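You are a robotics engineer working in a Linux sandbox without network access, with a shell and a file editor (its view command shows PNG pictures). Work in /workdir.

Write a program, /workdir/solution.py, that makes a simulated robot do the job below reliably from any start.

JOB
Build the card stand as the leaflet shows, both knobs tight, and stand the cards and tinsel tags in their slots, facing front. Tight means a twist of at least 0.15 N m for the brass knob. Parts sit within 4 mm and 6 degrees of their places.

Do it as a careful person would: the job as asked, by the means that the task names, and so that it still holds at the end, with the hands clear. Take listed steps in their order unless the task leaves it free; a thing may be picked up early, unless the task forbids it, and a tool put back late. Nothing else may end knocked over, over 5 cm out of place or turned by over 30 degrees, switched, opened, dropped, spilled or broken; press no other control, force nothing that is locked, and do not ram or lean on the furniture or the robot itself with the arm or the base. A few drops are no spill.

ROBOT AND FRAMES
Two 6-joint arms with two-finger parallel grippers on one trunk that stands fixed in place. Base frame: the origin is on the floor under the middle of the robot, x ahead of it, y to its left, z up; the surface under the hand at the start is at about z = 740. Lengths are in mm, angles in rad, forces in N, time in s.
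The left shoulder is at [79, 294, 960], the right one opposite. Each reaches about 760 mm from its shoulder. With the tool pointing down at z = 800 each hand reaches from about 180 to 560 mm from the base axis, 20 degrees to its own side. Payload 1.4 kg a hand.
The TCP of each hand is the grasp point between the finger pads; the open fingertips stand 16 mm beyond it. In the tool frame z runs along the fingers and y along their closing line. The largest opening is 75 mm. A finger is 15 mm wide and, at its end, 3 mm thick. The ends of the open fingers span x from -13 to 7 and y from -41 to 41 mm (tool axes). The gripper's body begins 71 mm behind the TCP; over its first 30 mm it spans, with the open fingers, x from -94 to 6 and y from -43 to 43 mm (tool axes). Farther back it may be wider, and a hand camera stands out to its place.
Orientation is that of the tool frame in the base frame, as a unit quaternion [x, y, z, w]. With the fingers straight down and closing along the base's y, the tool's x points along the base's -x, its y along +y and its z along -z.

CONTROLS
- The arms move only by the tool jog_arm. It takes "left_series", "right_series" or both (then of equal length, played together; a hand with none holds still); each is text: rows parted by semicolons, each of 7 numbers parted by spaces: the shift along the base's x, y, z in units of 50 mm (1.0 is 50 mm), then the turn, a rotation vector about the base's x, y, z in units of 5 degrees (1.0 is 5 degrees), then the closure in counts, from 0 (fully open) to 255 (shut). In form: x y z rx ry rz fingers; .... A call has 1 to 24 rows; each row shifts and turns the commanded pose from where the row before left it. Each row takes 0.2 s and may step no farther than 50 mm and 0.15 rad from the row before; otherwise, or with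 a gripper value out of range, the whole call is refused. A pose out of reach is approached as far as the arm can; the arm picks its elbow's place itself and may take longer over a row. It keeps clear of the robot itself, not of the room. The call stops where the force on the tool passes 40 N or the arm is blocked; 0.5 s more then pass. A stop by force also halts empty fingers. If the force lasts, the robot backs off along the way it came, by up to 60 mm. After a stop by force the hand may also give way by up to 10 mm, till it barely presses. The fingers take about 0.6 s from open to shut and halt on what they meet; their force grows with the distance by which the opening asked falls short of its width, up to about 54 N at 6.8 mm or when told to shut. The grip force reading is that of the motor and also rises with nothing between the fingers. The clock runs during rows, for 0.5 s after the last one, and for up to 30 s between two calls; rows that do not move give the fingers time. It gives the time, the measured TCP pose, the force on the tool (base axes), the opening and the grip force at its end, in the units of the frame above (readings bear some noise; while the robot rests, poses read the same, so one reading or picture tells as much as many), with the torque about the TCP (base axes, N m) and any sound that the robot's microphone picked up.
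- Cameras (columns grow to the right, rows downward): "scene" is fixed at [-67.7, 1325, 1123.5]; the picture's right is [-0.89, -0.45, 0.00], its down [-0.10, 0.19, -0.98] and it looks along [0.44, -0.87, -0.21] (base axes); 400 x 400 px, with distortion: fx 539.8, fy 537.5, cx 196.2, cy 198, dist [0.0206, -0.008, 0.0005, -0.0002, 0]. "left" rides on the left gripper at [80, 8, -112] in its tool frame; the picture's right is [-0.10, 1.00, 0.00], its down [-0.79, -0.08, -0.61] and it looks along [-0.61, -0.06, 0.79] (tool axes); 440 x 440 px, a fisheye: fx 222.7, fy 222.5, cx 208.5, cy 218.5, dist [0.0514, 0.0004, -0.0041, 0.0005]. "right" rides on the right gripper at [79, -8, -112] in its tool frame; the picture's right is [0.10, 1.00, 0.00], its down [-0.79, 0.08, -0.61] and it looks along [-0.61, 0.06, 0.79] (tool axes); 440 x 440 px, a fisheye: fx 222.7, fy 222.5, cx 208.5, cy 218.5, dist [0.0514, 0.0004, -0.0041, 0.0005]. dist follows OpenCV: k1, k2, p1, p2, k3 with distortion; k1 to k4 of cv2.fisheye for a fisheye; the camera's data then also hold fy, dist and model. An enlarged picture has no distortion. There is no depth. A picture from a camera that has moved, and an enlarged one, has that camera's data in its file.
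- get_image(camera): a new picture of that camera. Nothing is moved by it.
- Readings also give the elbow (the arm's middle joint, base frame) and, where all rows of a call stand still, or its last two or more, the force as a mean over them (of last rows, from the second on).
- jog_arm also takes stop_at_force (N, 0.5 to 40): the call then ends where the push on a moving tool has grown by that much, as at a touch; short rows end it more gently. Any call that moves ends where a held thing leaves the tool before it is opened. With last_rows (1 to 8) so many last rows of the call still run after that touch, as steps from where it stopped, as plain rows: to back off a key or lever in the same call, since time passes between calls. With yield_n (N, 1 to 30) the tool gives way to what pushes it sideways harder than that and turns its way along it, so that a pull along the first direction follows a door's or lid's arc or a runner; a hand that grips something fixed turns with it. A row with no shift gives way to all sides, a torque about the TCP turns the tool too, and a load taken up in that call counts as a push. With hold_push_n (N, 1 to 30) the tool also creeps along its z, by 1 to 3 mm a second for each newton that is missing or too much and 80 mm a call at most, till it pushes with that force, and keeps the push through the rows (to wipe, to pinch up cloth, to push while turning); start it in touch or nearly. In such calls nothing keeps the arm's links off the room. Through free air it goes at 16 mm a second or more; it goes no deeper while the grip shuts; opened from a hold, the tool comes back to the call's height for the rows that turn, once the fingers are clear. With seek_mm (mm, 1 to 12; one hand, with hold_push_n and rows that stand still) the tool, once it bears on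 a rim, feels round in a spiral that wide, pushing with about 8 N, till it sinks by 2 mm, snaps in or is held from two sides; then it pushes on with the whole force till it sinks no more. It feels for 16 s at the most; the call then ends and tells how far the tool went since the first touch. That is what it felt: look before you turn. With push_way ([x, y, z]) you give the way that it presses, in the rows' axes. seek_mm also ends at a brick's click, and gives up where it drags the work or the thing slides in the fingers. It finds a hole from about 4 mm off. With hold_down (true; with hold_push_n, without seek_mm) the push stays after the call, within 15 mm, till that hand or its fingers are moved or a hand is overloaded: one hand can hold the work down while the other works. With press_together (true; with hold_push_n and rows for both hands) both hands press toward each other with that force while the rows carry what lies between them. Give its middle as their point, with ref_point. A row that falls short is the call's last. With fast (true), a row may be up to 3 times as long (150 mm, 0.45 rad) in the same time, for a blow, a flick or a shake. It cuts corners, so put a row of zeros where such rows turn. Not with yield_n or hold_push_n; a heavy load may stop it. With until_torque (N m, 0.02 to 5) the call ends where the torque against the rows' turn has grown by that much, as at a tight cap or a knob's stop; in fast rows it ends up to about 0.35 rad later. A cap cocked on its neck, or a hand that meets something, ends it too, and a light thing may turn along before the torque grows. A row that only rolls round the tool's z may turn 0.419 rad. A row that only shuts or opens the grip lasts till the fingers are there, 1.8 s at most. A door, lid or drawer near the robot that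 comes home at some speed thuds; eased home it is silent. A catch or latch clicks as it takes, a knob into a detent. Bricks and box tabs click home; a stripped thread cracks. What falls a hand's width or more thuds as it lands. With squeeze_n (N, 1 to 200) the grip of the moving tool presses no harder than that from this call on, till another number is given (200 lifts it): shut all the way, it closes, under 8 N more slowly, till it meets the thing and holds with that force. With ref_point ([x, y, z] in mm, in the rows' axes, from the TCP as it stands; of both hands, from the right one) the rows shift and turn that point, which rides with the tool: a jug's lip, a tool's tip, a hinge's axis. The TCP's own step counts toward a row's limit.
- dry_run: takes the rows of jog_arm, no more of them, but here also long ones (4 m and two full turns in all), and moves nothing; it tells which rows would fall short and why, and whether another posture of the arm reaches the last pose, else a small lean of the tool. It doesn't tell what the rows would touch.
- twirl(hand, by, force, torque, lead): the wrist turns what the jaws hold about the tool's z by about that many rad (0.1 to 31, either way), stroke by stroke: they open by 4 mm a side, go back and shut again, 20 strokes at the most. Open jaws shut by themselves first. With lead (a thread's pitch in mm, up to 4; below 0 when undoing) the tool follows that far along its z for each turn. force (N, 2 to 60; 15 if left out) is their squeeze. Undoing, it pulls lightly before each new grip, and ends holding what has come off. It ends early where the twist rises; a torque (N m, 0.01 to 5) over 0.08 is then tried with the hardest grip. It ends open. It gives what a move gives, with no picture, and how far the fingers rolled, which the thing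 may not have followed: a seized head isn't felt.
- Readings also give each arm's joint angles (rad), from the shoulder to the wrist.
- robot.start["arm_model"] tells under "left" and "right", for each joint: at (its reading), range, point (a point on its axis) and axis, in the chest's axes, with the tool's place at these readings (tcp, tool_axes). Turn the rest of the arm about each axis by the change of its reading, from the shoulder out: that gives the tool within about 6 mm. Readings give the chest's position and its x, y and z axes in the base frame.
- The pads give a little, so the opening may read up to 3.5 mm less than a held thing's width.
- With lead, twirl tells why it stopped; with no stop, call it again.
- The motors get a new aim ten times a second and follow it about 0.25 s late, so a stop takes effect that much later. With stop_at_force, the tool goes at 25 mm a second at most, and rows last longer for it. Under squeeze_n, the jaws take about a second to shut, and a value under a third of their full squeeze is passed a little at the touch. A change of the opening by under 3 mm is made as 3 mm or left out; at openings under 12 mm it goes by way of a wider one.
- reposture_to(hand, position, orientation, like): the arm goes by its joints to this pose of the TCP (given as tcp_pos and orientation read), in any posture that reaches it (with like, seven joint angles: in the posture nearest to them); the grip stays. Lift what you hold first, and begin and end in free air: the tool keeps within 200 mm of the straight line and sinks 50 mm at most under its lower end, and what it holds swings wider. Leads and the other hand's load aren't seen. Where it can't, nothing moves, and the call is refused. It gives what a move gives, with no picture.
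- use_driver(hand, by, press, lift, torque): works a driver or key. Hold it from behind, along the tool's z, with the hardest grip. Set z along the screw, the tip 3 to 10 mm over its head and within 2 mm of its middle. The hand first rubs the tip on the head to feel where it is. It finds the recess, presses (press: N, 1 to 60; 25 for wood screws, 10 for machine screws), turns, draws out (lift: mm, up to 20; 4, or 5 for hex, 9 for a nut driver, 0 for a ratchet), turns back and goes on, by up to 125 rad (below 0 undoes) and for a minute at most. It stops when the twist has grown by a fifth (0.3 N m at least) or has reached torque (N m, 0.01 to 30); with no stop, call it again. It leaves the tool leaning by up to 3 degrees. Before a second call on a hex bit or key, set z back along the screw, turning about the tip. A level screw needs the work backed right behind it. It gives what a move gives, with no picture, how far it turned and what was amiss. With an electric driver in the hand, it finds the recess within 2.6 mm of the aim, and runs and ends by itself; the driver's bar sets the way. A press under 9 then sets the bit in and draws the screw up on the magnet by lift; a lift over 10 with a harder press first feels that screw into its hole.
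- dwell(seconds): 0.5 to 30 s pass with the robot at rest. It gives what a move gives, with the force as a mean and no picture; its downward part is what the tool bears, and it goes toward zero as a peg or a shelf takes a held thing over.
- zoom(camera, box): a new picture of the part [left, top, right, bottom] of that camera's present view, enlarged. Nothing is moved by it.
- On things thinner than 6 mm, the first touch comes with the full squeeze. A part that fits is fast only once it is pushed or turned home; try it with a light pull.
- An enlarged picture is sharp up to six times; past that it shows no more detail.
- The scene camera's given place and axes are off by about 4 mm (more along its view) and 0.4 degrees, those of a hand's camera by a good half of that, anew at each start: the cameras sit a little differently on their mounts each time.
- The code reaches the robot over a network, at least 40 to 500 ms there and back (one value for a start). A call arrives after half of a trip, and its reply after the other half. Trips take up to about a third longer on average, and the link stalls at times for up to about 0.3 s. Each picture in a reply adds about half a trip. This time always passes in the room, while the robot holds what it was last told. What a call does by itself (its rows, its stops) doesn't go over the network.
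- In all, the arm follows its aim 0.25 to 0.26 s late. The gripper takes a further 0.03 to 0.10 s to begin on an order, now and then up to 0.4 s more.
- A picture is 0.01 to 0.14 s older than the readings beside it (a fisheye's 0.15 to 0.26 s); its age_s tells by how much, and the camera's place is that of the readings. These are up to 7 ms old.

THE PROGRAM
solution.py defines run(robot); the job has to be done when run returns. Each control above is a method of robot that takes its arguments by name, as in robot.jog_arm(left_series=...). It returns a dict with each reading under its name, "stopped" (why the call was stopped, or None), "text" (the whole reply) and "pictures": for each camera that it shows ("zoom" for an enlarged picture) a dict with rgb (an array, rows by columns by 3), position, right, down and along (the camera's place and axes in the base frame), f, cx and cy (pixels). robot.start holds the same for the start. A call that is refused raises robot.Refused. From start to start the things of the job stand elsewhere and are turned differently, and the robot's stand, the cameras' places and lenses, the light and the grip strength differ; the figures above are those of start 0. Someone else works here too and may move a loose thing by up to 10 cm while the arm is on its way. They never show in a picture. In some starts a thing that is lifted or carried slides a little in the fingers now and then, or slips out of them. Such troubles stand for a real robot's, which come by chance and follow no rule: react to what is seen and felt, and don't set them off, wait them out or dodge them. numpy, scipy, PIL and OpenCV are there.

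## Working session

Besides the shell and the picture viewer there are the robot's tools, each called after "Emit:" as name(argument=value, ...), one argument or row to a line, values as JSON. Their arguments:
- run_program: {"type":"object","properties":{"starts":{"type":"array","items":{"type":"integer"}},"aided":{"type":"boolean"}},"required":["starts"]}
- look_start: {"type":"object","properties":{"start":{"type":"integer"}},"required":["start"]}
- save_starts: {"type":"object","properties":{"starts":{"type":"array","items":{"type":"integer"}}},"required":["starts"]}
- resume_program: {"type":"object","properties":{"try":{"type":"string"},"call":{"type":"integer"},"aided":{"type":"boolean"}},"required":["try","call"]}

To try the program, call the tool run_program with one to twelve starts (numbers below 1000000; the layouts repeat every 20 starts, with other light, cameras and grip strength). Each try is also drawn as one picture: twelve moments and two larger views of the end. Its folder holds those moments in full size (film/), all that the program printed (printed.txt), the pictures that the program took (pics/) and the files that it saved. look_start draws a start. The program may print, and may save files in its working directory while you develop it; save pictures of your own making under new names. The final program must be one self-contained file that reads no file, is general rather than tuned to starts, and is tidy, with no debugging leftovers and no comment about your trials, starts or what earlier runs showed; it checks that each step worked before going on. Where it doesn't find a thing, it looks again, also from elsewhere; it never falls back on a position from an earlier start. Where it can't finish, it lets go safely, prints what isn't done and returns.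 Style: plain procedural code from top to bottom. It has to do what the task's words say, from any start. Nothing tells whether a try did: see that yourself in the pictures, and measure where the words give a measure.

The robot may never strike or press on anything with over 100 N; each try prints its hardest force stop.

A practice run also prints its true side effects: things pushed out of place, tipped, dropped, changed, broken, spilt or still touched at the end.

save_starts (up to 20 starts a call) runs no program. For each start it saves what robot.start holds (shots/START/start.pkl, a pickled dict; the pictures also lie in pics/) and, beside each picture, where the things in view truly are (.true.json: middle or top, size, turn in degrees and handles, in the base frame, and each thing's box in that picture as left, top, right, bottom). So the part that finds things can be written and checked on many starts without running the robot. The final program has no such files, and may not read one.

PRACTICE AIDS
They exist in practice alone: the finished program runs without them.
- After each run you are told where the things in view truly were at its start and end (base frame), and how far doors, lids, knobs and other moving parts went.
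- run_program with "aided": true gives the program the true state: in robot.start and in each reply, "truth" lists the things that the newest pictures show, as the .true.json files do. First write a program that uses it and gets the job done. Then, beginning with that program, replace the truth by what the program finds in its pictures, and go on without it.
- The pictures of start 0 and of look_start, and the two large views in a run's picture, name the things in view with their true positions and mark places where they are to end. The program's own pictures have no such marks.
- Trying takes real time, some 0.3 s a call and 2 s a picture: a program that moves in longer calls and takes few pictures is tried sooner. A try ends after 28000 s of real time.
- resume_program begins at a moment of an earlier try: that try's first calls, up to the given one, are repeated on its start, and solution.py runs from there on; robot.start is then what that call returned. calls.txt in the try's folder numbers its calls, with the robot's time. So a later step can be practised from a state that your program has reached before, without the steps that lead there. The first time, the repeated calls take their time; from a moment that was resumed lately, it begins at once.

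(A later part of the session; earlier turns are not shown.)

Emit:
run_program(
  starts=[101,102,107,88,89,90,91,92,93,94],
)

```text
start 101: the program ran to its end; ended at 2189 s after 1043 calls; force stops 0; side effects: none; picture: runs/035_start101/film.png
truly, at the start (base frame, mm): stand base middle [553.0, -62.0, 768.0], turned -93.0 degrees; stepped side middle [394.0, -438.0, 804.0], turned -91.0 degrees; stepped side middle [474.0, -439.0, 804.0], turned -91.0 degrees; red rail middle [503.0, 249.0, 770.0], turned -1.0 degrees; green rail middle [546.0, 427.0, 753.0], turned -16.0 degrees; blue rail middle [538.0, 132.0, 751.0], turned -4.0 degrees; post middle [341.0, 10.0, 753.0], turned 89.0 degrees; post middle [385.0, 9.0, 753.0], turned 89.0 degrees; top bar middle [504.0, 301.0, 767.0], turned -1.0 degrees; tinsel tag middle [416.0, -315.0, 795.0], turned -91.0 degrees; tinsel tag middle [459.0, -316.0, 795.0], turned -91.0 degrees; tinsel tag middle [545.0, -318.0, 795.0], turned -91.0 degrees; tinsel tag middle [631.0, -319.0, 795.0], turned -91.0 degrees; tinsel tag middle [373.0, -315.0, 795.0], turned -91.0 degrees; tinsel tag middle [502.0, -317.0, 795.0], turned -91.0 degrees; tinsel tag middle [588.0, -318.0, 795.0], turned -91.0 degrees
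truly, at the end (base frame, mm): stand base middle [483.0, -71.0, 768.0], turned -90.0 degrees; stepped side middle [465.0, 48.0, 806.0], turned 0.0 degrees; stepped side middle [466.0, -188.0, 806.0], turned 0.0 degrees; red rail middle [425.0, -70.0, 787.0], turned -90.0 degrees; green rail middle [465.0, -71.0, 825.0], turned -90.0 degrees; blue rail middle [505.0, -70.0, 863.0], turned 90.0 degrees; post middle [549.0, 78.0, 865.0], turned -91.0 degrees; post middle [550.0, -218.0, 865.0], turned 178.0 degrees; top bar middle [548.0, -71.0, 946.0], turned -90.0 degrees; tinsel tag middle [418.0, 48.0, 835.0], turned -90.0 degrees; tinsel tag middle [418.0, -30.0, 835.0], turned -90.0 degrees; tinsel tag middle [419.0, -110.0, 835.0], turned -90.0 degrees; tinsel tag middle [419.0, -188.0, 835.0], turned -90.0 degrees; tinsel tag middle [458.0, 7.0, 873.0], turned -90.0 degrees; tinsel tag middle [459.0, -71.0, 873.0], turned -90.0 degrees; tinsel tag middle [459.0, -150.0, 873.0], turned -90.0 degrees
The stand is built and all cards and tags are in.

start 102: the program ran to its end; ended at 2546 s after 1192 calls; force stops 0; side effects: none; picture: runs/035_start102/film.png
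truly, at the start (base frame, mm): stand base middle [552.0, -75.0, 768.0], turned -93.0 degrees; stepped side middle [393.0, -438.0, 804.0], turned -90.0 degrees; stepped side middle [473.0, -438.0, 804.0], turned -90.0 degrees; red rail middle [520.0, 253.0, 770.0], turned 11.0 degrees; green rail middle [493.0, 442.0, 759.0], turned 159.0 degrees; blue rail middle [530.0, 202.0, 770.0], turned 11.0 degrees; post middle [357.0, 4.0, 753.0], turned 95.0 degrees; post middle [401.0, 8.0, 753.0], turned 95.0 degrees; top bar middle [510.0, 304.0, 767.0], turned 11.0 degrees; tinsel tag middle [413.0, -315.0, 795.0], turned -90.0 degrees; tinsel tag middle [456.0, -315.0, 795.0], turned -90.0 degrees; tinsel tag middle [542.0, -315.0, 795.0], turned -90.0 degrees; tinsel tag middle [628.0, -315.0, 795.0], turned -90.0 degrees; tinsel tag middle [370.0, -315.0, 795.0], turned -90.0 degrees; tinsel tag middle [499.0, -315.0, 795.0], turned -90.0 degrees; tinsel tag middle [585.0, -315.0, 795.0], turned -90.0 degrees
truly, at the end (base frame, mm): stand base middle [491.0, -75.0, 768.0], turned -89.0 degrees; stepped side middle [470.0, 42.0, 806.0], turned 2.0 degrees; stepped side middle [475.0, -194.0, 806.0], turned 2.0 degrees; red rail middle [432.0, -77.0, 787.0], turned -89.0 degrees; green rail middle [473.0, -76.0, 825.0], turned 91.0 degrees; blue rail middle [512.0, -75.0, 863.0], turned -89.0 degrees; post middle [553.0, 74.0, 865.0], turned -90.0 degrees; post middle [561.0, -221.0, 865.0], turned -179.0 degrees; top bar middle [558.0, -74.0, 946.0], turned -88.0 degrees; tinsel tag middle [423.0, 41.0, 835.0], turned -89.0 degrees; tinsel tag middle [425.0, -37.0, 835.0], turned -89.0 degrees; tinsel tag middle [427.0, -117.0, 835.0], turned -89.0 degrees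; tinsel tag middle [431.0, -195.0, 835.0], turned -88.0 degrees; tinsel tag middle [465.0, 3.0, 873.0], turned -89.0 degrees; tinsel tag middle [467.0, -76.0, 873.0], turned -89.0 degrees; tinsel tag middle [468.0, -155.0, 873.0], turned -89.0 degrees
rack: the right hand does not get to its grip
rack: the right hand does not get to its grip
The stand is built and all cards and tags are in.

start 107: the program ran to its end; ended at 2056 s after 1057 calls; force stops 0; side effects: none; picture: runs/035_start107/film.png
truly, at the start (base frame, mm): stand base middle [507.0, 15.0, 768.0], turned -98.0 degrees; stepped side middle [356.0, -386.0, 804.0], turned -91.0 degrees; stepped side middle [436.0, -388.0, 804.0], turned -91.0 degrees; red rail middle [461.0, 298.0, 770.0], turned -1.0 degrees; green rail middle [428.0, 415.0, 770.0], turned 2.0 degrees; blue rail middle [460.0, 246.0, 770.0], turned -1.0 degrees; post middle [305.0, 30.0, 753.0], turned 91.0 degrees; post middle [349.0, 31.0, 753.0], turned 91.0 degrees; top bar middle [462.0, 350.0, 767.0], turned -1.0 degrees; tinsel tag middle [378.0, -264.0, 795.0], turned -91.0 degrees; tinsel tag middle [421.0, -264.0, 795.0], turned -91.0 degrees; tinsel tag middle [507.0, -265.0, 795.0], turned -91.0 degrees; tinsel tag middle [593.0, -267.0, 795.0], turned -91.0 degrees; tinsel tag middle [335.0, -263.0, 795.0], turned -91.0 degrees; tinsel tag middle [464.0, -265.0, 795.0], turned -91.0 degrees; tinsel tag middle [550.0, -266.0, 795.0], turned -91.0 degrees
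truly, at the end (base frame, mm): stand base middle [471.0, 12.0, 768.0], turned -91.0 degrees; stepped side middle [454.0, 130.0, 806.0], turned -1.0 degrees; stepped side middle [451.0, -106.0, 806.0], turned -1.0 degrees; red rail middle [412.0, 12.0, 787.0], turned -91.0 degrees; green rail middle [452.0, 11.0, 825.0], turned -91.0 degrees; blue rail middle [492.0, 12.0, 863.0], turned -91.0 degrees; post middle [538.0, 159.0, 865.0], turned -91.0 degrees; post middle [535.0, -138.0, 865.0], turned -2.0 degrees; top bar middle [537.0, 10.0, 946.0], turned -91.0 degrees; tinsel tag middle [407.0, 131.0, 835.0], turned -91.0 degrees; tinsel tag middle [406.0, 52.0, 835.0], turned -91.0 degrees; tinsel tag middle [405.0, -27.0, 835.0], turned -91.0 degrees; tinsel tag middle [404.0, -107.0, 835.0], turned -91.0 degrees; tinsel tag middle [447.0, 90.0, 873.0], turned -91.0 degrees; tinsel tag middle [446.0, 12.0, 873.0], turned -91.0 degrees; tinsel tag middle [445.0, -68.0, 873.0], turned -91.0 degrees
The stand is built and all cards and tags are in.

start 88: the program ran to its end; ended at 2645 s after 1138 calls; force stops 0; side effects: none; picture: runs/035_start88/film.png
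truly, at the start (base frame, mm): stand base middle [506.0, 44.0, 768.0], turned -97.0 degrees; stepped side middle [354.0, -331.0, 804.0], turned -92.0 degrees; stepped side middle [434.0, -333.0, 804.0], turned -92.0 degrees; red rail middle [460.0, 348.0, 770.0], turned -5.0 degrees; green rail middle [505.0, 513.0, 751.0], turned 169.0 degrees; blue rail middle [455.0, 297.0, 770.0], turned -5.0 degrees; post middle [304.0, 104.0, 753.0], turned 85.0 degrees; post middle [347.0, 101.0, 753.0], turned 85.0 degrees; top bar middle [464.0, 400.0, 767.0], turned -5.0 degrees; tinsel tag middle [378.0, -208.0, 795.0], turned -92.0 degrees; tinsel tag middle [420.0, -210.0, 795.0], turned -92.0 degrees; tinsel tag middle [506.0, -212.0, 795.0], turned -92.0 degrees; tinsel tag middle [592.0, -214.0, 795.0], turned -92.0 degrees; tinsel tag middle [334.0, -207.0, 795.0], turned -92.0 degrees; tinsel tag middle [464.0, -211.0, 795.0], turned -92.0 degrees; tinsel tag middle [549.0, -213.0, 795.0], turned -92.0 degrees
truly, at the end (base frame, mm): stand base middle [476.0, 43.0, 768.0], turned -90.0 degrees; stepped side middle [458.0, 161.0, 806.0], turned 0.0 degrees; stepped side middle [457.0, -75.0, 806.0], turned 0.0 degrees; red rail middle [417.0, 42.0, 787.0], turned -90.0 degrees; green rail middle [458.0, 42.0, 825.0], turned 90.0 degrees; blue rail middle [498.0, 43.0, 863.0], turned -90.0 degrees; post middle [542.0, 191.0, 865.0], turned -91.0 degrees; post middle [542.0, -105.0, 865.0], turned -2.0 degrees; top bar middle [542.0, 44.0, 946.0], turned -90.0 degrees; tinsel tag middle [411.0, 161.0, 835.0], turned -90.0 degrees; tinsel tag middle [411.0, 83.0, 835.0], turned -90.0 degrees; tinsel tag middle [411.0, 3.0, 835.0], turned -90.0 degrees; tinsel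 tag middle [411.0, -77.0, 835.0], turned -90.0 degrees; tinsel tag middle [451.0, 122.0, 873.0], turned -90.0 degrees; tinsel tag middle [451.0, 43.0, 873.0], turned -90.0 degrees; tinsel tag middle [451.0, -36.0, 873.0], turned -90.0 degrees
winter card: the winter card does not sit right
The stand is built and all cards and tags are in.

start 89: the program ran to its end; ended at 2058 s after 942 calls; force stops 0; side effects: none; picture: runs/035_start89/film.png
truly, at the start (base frame, mm): stand base middle [436.0, 119.0, 768.0], turned -86.0 degrees; stepped side middle [243.0, -280.0, 804.0], turned -90.0 degrees; stepped side middle [323.0, -280.0, 804.0], turned -90.0 degrees; red rail middle [378.0, 399.0, 770.0], turned 0.0 degrees; green rail middle [393.0, 564.0, 753.0], turned 1.0 degrees; blue rail middle [378.0, 347.0, 770.0], turned 0.0 degrees; post middle [209.0, 163.0, 753.0], turned 88.0 degrees; post middle [253.0, 161.0, 753.0], turned 88.0 degrees; top bar middle [378.0, 451.0, 767.0], turned 0.0 degrees; tinsel tag middle [264.0, -157.0, 795.0], turned -90.0 degrees; tinsel tag middle [306.0, -157.0, 795.0], turned -90.0 degrees; tinsel tag middle [392.0, -157.0, 795.0], turned -90.0 degrees; tinsel tag middle [478.0, -157.0, 795.0], turned -90.0 degrees; tinsel tag middle [220.0, -157.0, 795.0], turned -90.0 degrees; tinsel tag middle [350.0, -157.0, 795.0], turned -90.0 degrees; tinsel tag middle [435.0, -157.0, 795.0], turned -90.0 degrees
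truly, at the end (base frame, mm): stand base middle [436.0, 119.0, 768.0], turned -86.0 degrees; stepped side middle [409.0, 235.0, 806.0], turned 5.0 degrees; stepped side middle [426.0, 0.0, 806.0], turned 5.0 degrees; red rail middle [378.0, 114.0, 787.0], turned -86.0 degrees; green rail middle [418.0, 117.0, 825.0], turned -86.0 degrees; blue rail middle [458.0, 121.0, 863.0], turned -86.0 degrees; post middle [490.0, 272.0, 865.0], turned 93.0 degrees; post middle [513.0, -23.0, 865.0], turned 2.0 degrees; top bar middle [501.0, 123.0, 946.0], turned -86.0 degrees; tinsel tag middle [363.0, 231.0, 835.0], turned -86.0 degrees; tinsel tag middle [369.0, 153.0, 835.0], turned -86.0 degrees; tinsel tag middle [374.0, 74.0, 835.0], turned -86.0 degrees; tinsel tag middle [380.0, -5.0, 835.0], turned -86.0 degrees; tinsel tag middle [405.0, 196.0, 873.0], turned -86.0 degrees; tinsel tag middle [412.0, 117.0, 873.0], turned -86.0 degrees; tinsel tag middle [418.0, 38.0, 873.0], turned -86.0 degrees
winter card: no grip on the winter card
The stand is built and all cards and tags are in.

start 90: the program ran to its end; ended at 2522 s after 1079 calls; force stops 0; side effects: none; picture: runs/035_start90/film.png
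truly, at the start (base frame, mm): stand base middle [532.0, -2.0, 768.0], turned -81.0 degrees; stepped side middle [322.0, -385.0, 804.0], turned -92.0 degrees; stepped side middle [402.0, -387.0, 804.0], turned -92.0 degrees; red rail middle [467.0, 304.0, 770.0], turned 10.0 degrees; green rail middle [464.0, 449.0, 764.0], turned 20.0 degrees; blue rail middle [476.0, 253.0, 770.0], turned 10.0 degrees; post middle [314.0, 48.0, 753.0], turned 98.0 degrees; post middle [357.0, 55.0, 753.0], turned 98.0 degrees; top bar middle [458.0, 356.0, 767.0], turned 10.0 degrees; tinsel tag middle [347.0, -262.0, 795.0], turned -92.0 degrees; tinsel tag middle [390.0, -264.0, 795.0], turned -92.0 degrees; tinsel tag middle [476.0, -267.0, 795.0], turned -92.0 degrees; tinsel tag middle [561.0, -269.0, 795.0], turned -92.0 degrees; tinsel tag middle [304.0, -261.0, 795.0], turned -92.0 degrees; tinsel tag middle [433.0, -265.0, 795.0], turned -92.0 degrees; tinsel tag middle [518.0, -268.0, 795.0], turned -92.0 degrees
truly, at the end (base frame, mm): stand base middle [484.0, -1.0, 768.0], turned -91.0 degrees; stepped side middle [468.0, 117.0, 806.0], turned -1.0 degrees; stepped side middle [464.0, -119.0, 806.0], turned -1.0 degrees; red rail middle [426.0, -1.0, 787.0], turned -91.0 degrees; green rail middle [466.0, 0.0, 825.0], turned -91.0 degrees; blue rail middle [506.0, -1.0, 863.0], turned -91.0 degrees; post middle [553.0, 146.0, 865.0], turned -92.0 degrees; post middle [548.0, -150.0, 865.0], turned -3.0 degrees; top bar middle [551.0, -3.0, 946.0], turned -91.0 degrees; tinsel tag middle [421.0, 117.0, 835.0], turned -91.0 degrees; tinsel tag middle [420.0, 39.0, 835.0], turned -91.0 degrees; tinsel tag middle [419.0, -40.0, 835.0], turned -91.0 degrees;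 tinsel tag middle [418.0, -119.0, 835.0], turned -91.0 degrees; tinsel tag middle [461.0, 79.0, 873.0], turned -91.0 degrees; tinsel tag middle [460.0, 0.0, 873.0], turned -91.0 degrees; tinsel tag middle [458.0, -80.0, 873.0], turned -91.0 degrees
rack: the right hand does not get to its grip
The stand is built and all cards and tags are in.

start 91: the program ran to its end; ended at 2759 s after 1168 calls; force stops 0; side effects: none; picture: runs/035_start91/film.png
truly, at the start (base frame, mm): stand base middle [539.0, 119.0, 768.0], turned -100.0 degrees; stepped side middle [349.0, -282.0, 804.0], turned -92.0 degrees; stepped side middle [429.0, -284.0, 804.0], turned -92.0 degrees; red rail middle [478.0, 399.0, 770.0], turned 0.0 degrees; green rail middle [444.0, 518.0, 770.0], turned 173.0 degrees; blue rail middle [478.0, 347.0, 770.0], turned 0.0 degrees; post middle [308.0, 139.0, 753.0], turned 99.0 degrees; post middle [352.0, 145.0, 753.0], turned 99.0 degrees; top bar middle [478.0, 451.0, 767.0], turned 0.0 degrees; tinsel tag middle [373.0, -159.0, 795.0], turned -92.0 degrees; tinsel tag middle [416.0, -161.0, 795.0], turned -92.0 degrees; tinsel tag middle [502.0, -163.0, 795.0], turned -92.0 degrees; tinsel tag middle [588.0, -165.0, 795.0], turned -92.0 degrees; tinsel tag middle [330.0, -158.0, 795.0], turned -92.0 degrees; tinsel tag middle [459.0, -162.0, 795.0], turned -92.0 degrees; tinsel tag middle [545.0, -164.0, 795.0], turned -92.0 degrees
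truly, at the end (base frame, mm): stand base middle [484.0, 117.0, 768.0], turned -90.0 degrees; stepped side middle [467.0, 235.0, 806.0], turned -1.0 degrees; stepped side middle [464.0, -1.0, 806.0], turned -1.0 degrees; red rail middle [426.0, 117.0, 787.0], turned -91.0 degrees; green rail middle [466.0, 116.0, 825.0], turned 90.0 degrees; blue rail middle [505.0, 116.0, 863.0], turned -91.0 degrees; post middle [550.0, 265.0, 865.0], turned 179.0 degrees; post middle [549.0, -32.0, 865.0], turned -91.0 degrees; top bar middle [550.0, 116.0, 946.0], turned 90.0 degrees; tinsel tag middle [421.0, 234.0, 835.0], turned -91.0 degrees; tinsel tag middle [420.0, 156.0, 835.0], turned -91.0 degrees; tinsel tag middle [419.0, 78.0, 835.0], turned -91.0 degrees; tinsel tag middle [418.0, -2.0, 835.0], turned -91.0 degrees; tinsel tag middle [460.0, 196.0, 873.0], turned -90.0 degrees; tinsel tag middle [459.0, 117.0, 873.0], turned -90.0 degrees; tinsel tag middle [459.0, 37.0, 873.0], turned -90.0 degrees
rack: the rack does not slide
rack: the right hand does not get to its grip
rack: the right hand does not get to its grip
rack: the right hand does not get to its grip
rack: the right hand does not get to its grip
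rack: the right hand does not get to its grip
rack: the right hand does not get to its grip
rack: the right hand does not get to its grip
Not done: putting the rack back

start 92: the program ran to its end; ended at 1052 s after 499 calls; force stops 0; side effects: none; picture: runs/035_start92/film.png
truly, at the start (base frame, mm): stand base middle [484.0, 24.0, 768.0], turned -87.0 degrees; stepped side middle [304.0, -377.0, 804.0], turned -92.0 degrees; stepped side middle [384.0, -380.0, 804.0], turned -92.0 degrees; red rail middle [428.0, 299.0, 770.0], turned 0.0 degrees; green rail middle [463.0, 474.0, 763.0], turned -147.0 degrees; blue rail middle [428.0, 247.0, 770.0], turned 0.0 degrees; post middle [287.0, 50.0, 753.0], turned 78.0 degrees; post middle [330.0, 41.0, 753.0], turned 78.0 degrees; top bar middle [428.0, 351.0, 767.0], turned 0.0 degrees; tinsel tag middle [328.0, -255.0, 795.0], turned -92.0 degrees; tinsel tag middle [371.0, -256.0, 795.0], turned -92.0 degrees; tinsel tag middle [457.0, -259.0, 795.0], turned -92.0 degrees; tinsel tag middle [543.0, -262.0, 795.0], turned -92.0 degrees; tinsel tag middle [285.0, -253.0, 795.0], turned -92.0 degrees; tinsel tag middle [414.0, -258.0, 795.0], turned -92.0 degrees; tinsel tag middle [500.0, -261.0, 795.0], turned -92.0 degrees
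truly, at the end (base frame, mm): stand base middle [476.0, 23.0, 768.0], turned -89.0 degrees; stepped side middle [455.0, 141.0, 806.0], turned 1.0 degrees; stepped side middle [460.0, -95.0, 806.0], turned 2.0 degrees; red rail middle [417.0, 22.0, 787.0], turned -89.0 degrees; green rail middle [457.0, 23.0, 825.0], turned 91.0 degrees; blue rail middle [491.0, 24.0, 867.0], turned -92.0 degrees; post middle [538.0, 172.0, 865.0], turned -89.0 degrees; post middle [495.0, -177.0, 747.0], turned 119.0 degrees; top bar middle [428.0, 351.0, 767.0], turned 0.0 degrees; tinsel tag middle [328.0, -255.0, 795.0], turned -92.0 degrees; tinsel tag middle [371.0, -256.0, 795.0], turned -92.0 degrees; tinsel tag middle [457.0, -259.0, 795.0], turned -92.0 degrees; tinsel tag middle [543.0, -262.0, 795.0], turned -92.0 degrees; tinsel tag middle [285.0, -253.0, 795.0], turned -92.0 degrees; tinsel tag middle [413.0, -258.0, 795.0], turned -92.0 degrees; tinsel tag middle [500.0, -261.0, 795.0], turned -92.0 degrees
post 0: the place for the post 0 is not seen
post 1: the post 1 does not go in
post 1: the post 1 is not seen
post 1: the post 1 is not seen
post 1: the left hand did not shut on what it should
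post 1: the left hand did not shut on what it should
post 1: the post 1 is not seen in the hand
post 1: the post 1 is not where it was
post 1: no grip on the post 1
Not done: post 1, bar, knob 0, knob 1, winter card, navy card, yellow card, tag 0, tag 3, tag 5, tag 1, tag 2, tag 4, tag 6

start 93: the program ran to its end; ended at 1853 s after 937 calls; force stops 0; side effects: none; picture: runs/035_start93/film.png
truly, at the start (base frame, mm): stand base middle [428.0, 97.0, 768.0], turned -92.0 degrees; stepped side middle [250.0, -283.0, 804.0], turned -93.0 degrees; stepped side middle [330.0, -287.0, 804.0], turned -93.0 degrees; red rail middle [370.0, 388.0, 770.0], turned -1.0 degrees; green rail middle [387.0, 560.0, 759.0], turned -20.0 degrees; blue rail middle [369.0, 336.0, 770.0], turned -1.0 degrees; post middle [231.0, 151.0, 753.0], turned 86.0 degrees; post middle [275.0, 148.0, 753.0], turned 86.0 degrees; top bar middle [370.0, 440.0, 767.0], turned -1.0 degrees; tinsel tag middle [277.0, -161.0, 795.0], turned -93.0 degrees; tinsel tag middle [320.0, -164.0, 795.0], turned -93.0 degrees; tinsel tag middle [406.0, -168.0, 795.0], turned -93.0 degrees; tinsel tag middle [492.0, -173.0, 795.0], turned -93.0 degrees; tinsel tag middle [234.0, -159.0, 795.0], turned -93.0 degrees; tinsel tag middle [363.0, -166.0, 795.0], turned -93.0 degrees; tinsel tag middle [449.0, -171.0, 795.0], turned -93.0 degrees
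truly, at the end (base frame, mm): stand base middle [428.0, 97.0, 768.0], turned -92.0 degrees; stepped side middle [415.0, 215.0, 806.0], turned -2.0 degrees; stepped side middle [405.0, -21.0, 806.0], turned -2.0 degrees; red rail middle [370.0, 98.0, 787.0], turned -92.0 degrees; green rail middle [410.0, 97.0, 825.0], turned -92.0 degrees; blue rail middle [450.0, 95.0, 863.0], turned -93.0 degrees; post middle [501.0, 242.0, 865.0], turned -94.0 degrees; post middle [488.0, -54.0, 865.0], turned -94.0 degrees; top bar middle [495.0, 94.0, 946.0], turned 88.0 degrees; tinsel tag middle [369.0, 216.0, 835.0], turned -92.0 degrees; tinsel tag middle [365.0, 139.0, 835.0], turned -92.0 degrees; tinsel tag middle [362.0, 60.0, 835.0], turned -92.0 degrees; tinsel tag middle [359.0, -20.0, 835.0], turned -92.0 degrees; tinsel tag middle [407.0, 176.0, 873.0], turned -92.0 degrees; tinsel tag middle [404.0, 97.0, 873.0], turned -92.0 degrees; tinsel tag middle [400.0, 18.0, 873.0], turned -92.0 degrees
green rail: the green rail is not where it was
The stand is built and all cards and tags are in.

start 94: the program ran to its end; ended at 1242 s after 638 calls; force stops 0; side effects: none; picture: runs/035_start94/film.png
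truly, at the start (base frame, mm): stand base middle [596.0, -41.0, 768.0], turned -93.0 degrees; stepped side middle [393.0, -436.0, 804.0], turned -89.0 degrees; stepped side middle [473.0, -435.0, 804.0], turned -89.0 degrees; red rail middle [539.0, 252.0, 770.0], turned 2.0 degrees; green rail middle [519.0, 386.0, 765.0], turned 21.0 degrees; blue rail middle [541.0, 200.0, 770.0], turned 2.0 degrees; post middle [375.0, 15.0, 753.0], turned 95.0 degrees; post middle [419.0, 19.0, 753.0], turned 95.0 degrees; top bar middle [537.0, 304.0, 767.0], turned 2.0 degrees; tinsel tag middle [412.0, -312.0, 795.0], turned -89.0 degrees; tinsel tag middle [455.0, -312.0, 795.0], turned -89.0 degrees; tinsel tag middle [541.0, -311.0, 795.0], turned -89.0 degrees; tinsel tag middle [626.0, -310.0, 795.0], turned -89.0 degrees; tinsel tag middle [369.0, -313.0, 795.0], turned -89.0 degrees; tinsel tag middle [498.0, -312.0, 795.0], turned -89.0 degrees; tinsel tag middle [584.0, -311.0, 795.0], turned -89.0 degrees
truly, at the end (base frame, mm): stand base middle [507.0, -41.0, 768.0], turned -87.0 degrees; stepped side middle [483.0, 76.0, 806.0], turned 3.0 degrees; stepped side middle [495.0, -159.0, 806.0], turned 3.0 degrees; red rail middle [449.0, -44.0, 787.0], turned -87.0 degrees; green rail middle [489.0, -41.0, 825.0], turned -87.0 degrees; blue rail middle [529.0, -40.0, 863.0], turned -87.0 degrees; post middle [565.0, 111.0, 865.0], turned -87.0 degrees; post middle [581.0, -185.0, 865.0], turned -177.0 degrees; top bar middle [572.0, -36.0, 946.0], turned -87.0 degrees; tinsel tag middle [412.0, -312.0, 795.0], turned -89.0 degrees; tinsel tag middle [454.0, -312.0, 795.0], turned -89.0 degrees; tinsel tag middle [540.0, -311.0, 795.0], turned -89.0 degrees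; tinsel tag middle [626.0, -310.0, 795.0], turned -89.0 degrees; tinsel tag middle [368.0, -313.0, 795.0], turned -89.0 degrees; tinsel tag middle [498.0, -312.0, 795.0], turned -89.0 degrees; tinsel tag middle [583.0, -311.0, 795.0], turned -89.0 degrees
knob 0: the knob 0 does not catch the thread
knob 0: the knob 0 does not catch the thread
knob 0: the knob 0 is not on its stud
knob 0: no grip on the knob 0
knob 0: no grip on the knob 0
knob 0: no grip on the knob 0
knob 0: no grip on the knob 0
knob 0: no grip on the knob 0
Not done: knob 0, knob 1, winter card, navy card, yellow card, tag 0, tag 3, tag 5, tag 1, tag 2, tag 4, tag 6
```

```bash
cd /workdir; ls; ls runs; wc -l dev/p*.py; cat dev/dg.sh
```

```text
bak
dev
pics
runs
shots
solution.py
start0
027_start2
027_start5
028_start14
028_start22
028_start9
029_start14
029_start19
029_start22
030_start40
030_start41
030_start48
030_start49
030_start54
030_start59
031_start14
032_start60
032_start61
032_start62
032_start69
032_start73
032_start74
033_start69
034_start80
034_start81
034_start82
034_start83
034_start84
034_start85
034_start86
034_start87
035_start101
035_start102
035_start107
035_start88
035_start89
035_start90
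035_start91
035_start92
035_start93
035_start94
   154 dev/p1_math.py
   307 dev/p2_vision.py
   100 dev/p3_models.py
   184 dev/p4_world.py
   280 dev/p5_motion.py
   330 dev/p6_look.py
   276 dev/p7_grips.py
   610 dev/p8_job.py
    48 dev/p9_run.py
  2289 total
#!/bin/bash
# dg.sh RUN from to [all]
f=$(ls -d /workdir/runs/$1*)/say.txt
if [ -z "$4" ]; then awk -v a=$2 -v b=$3 '$1>=a && $1<=b' $f | grep -v "^ *[0-9]* *[lrs] [a-z]\|settle" | sed 's/  */ /g; s/\[ /[/g; s/ real=.*//' | cut -c1-150
else awk -v a=$2 -v b=$3 '$1>=a && $1<=b' $f | sed 's/  */ /g; s/\[ /[/g; s/ real=.*//; s/\(settle \[[^]]*\]\).*/\1/' | cut -c1-150; fi
```

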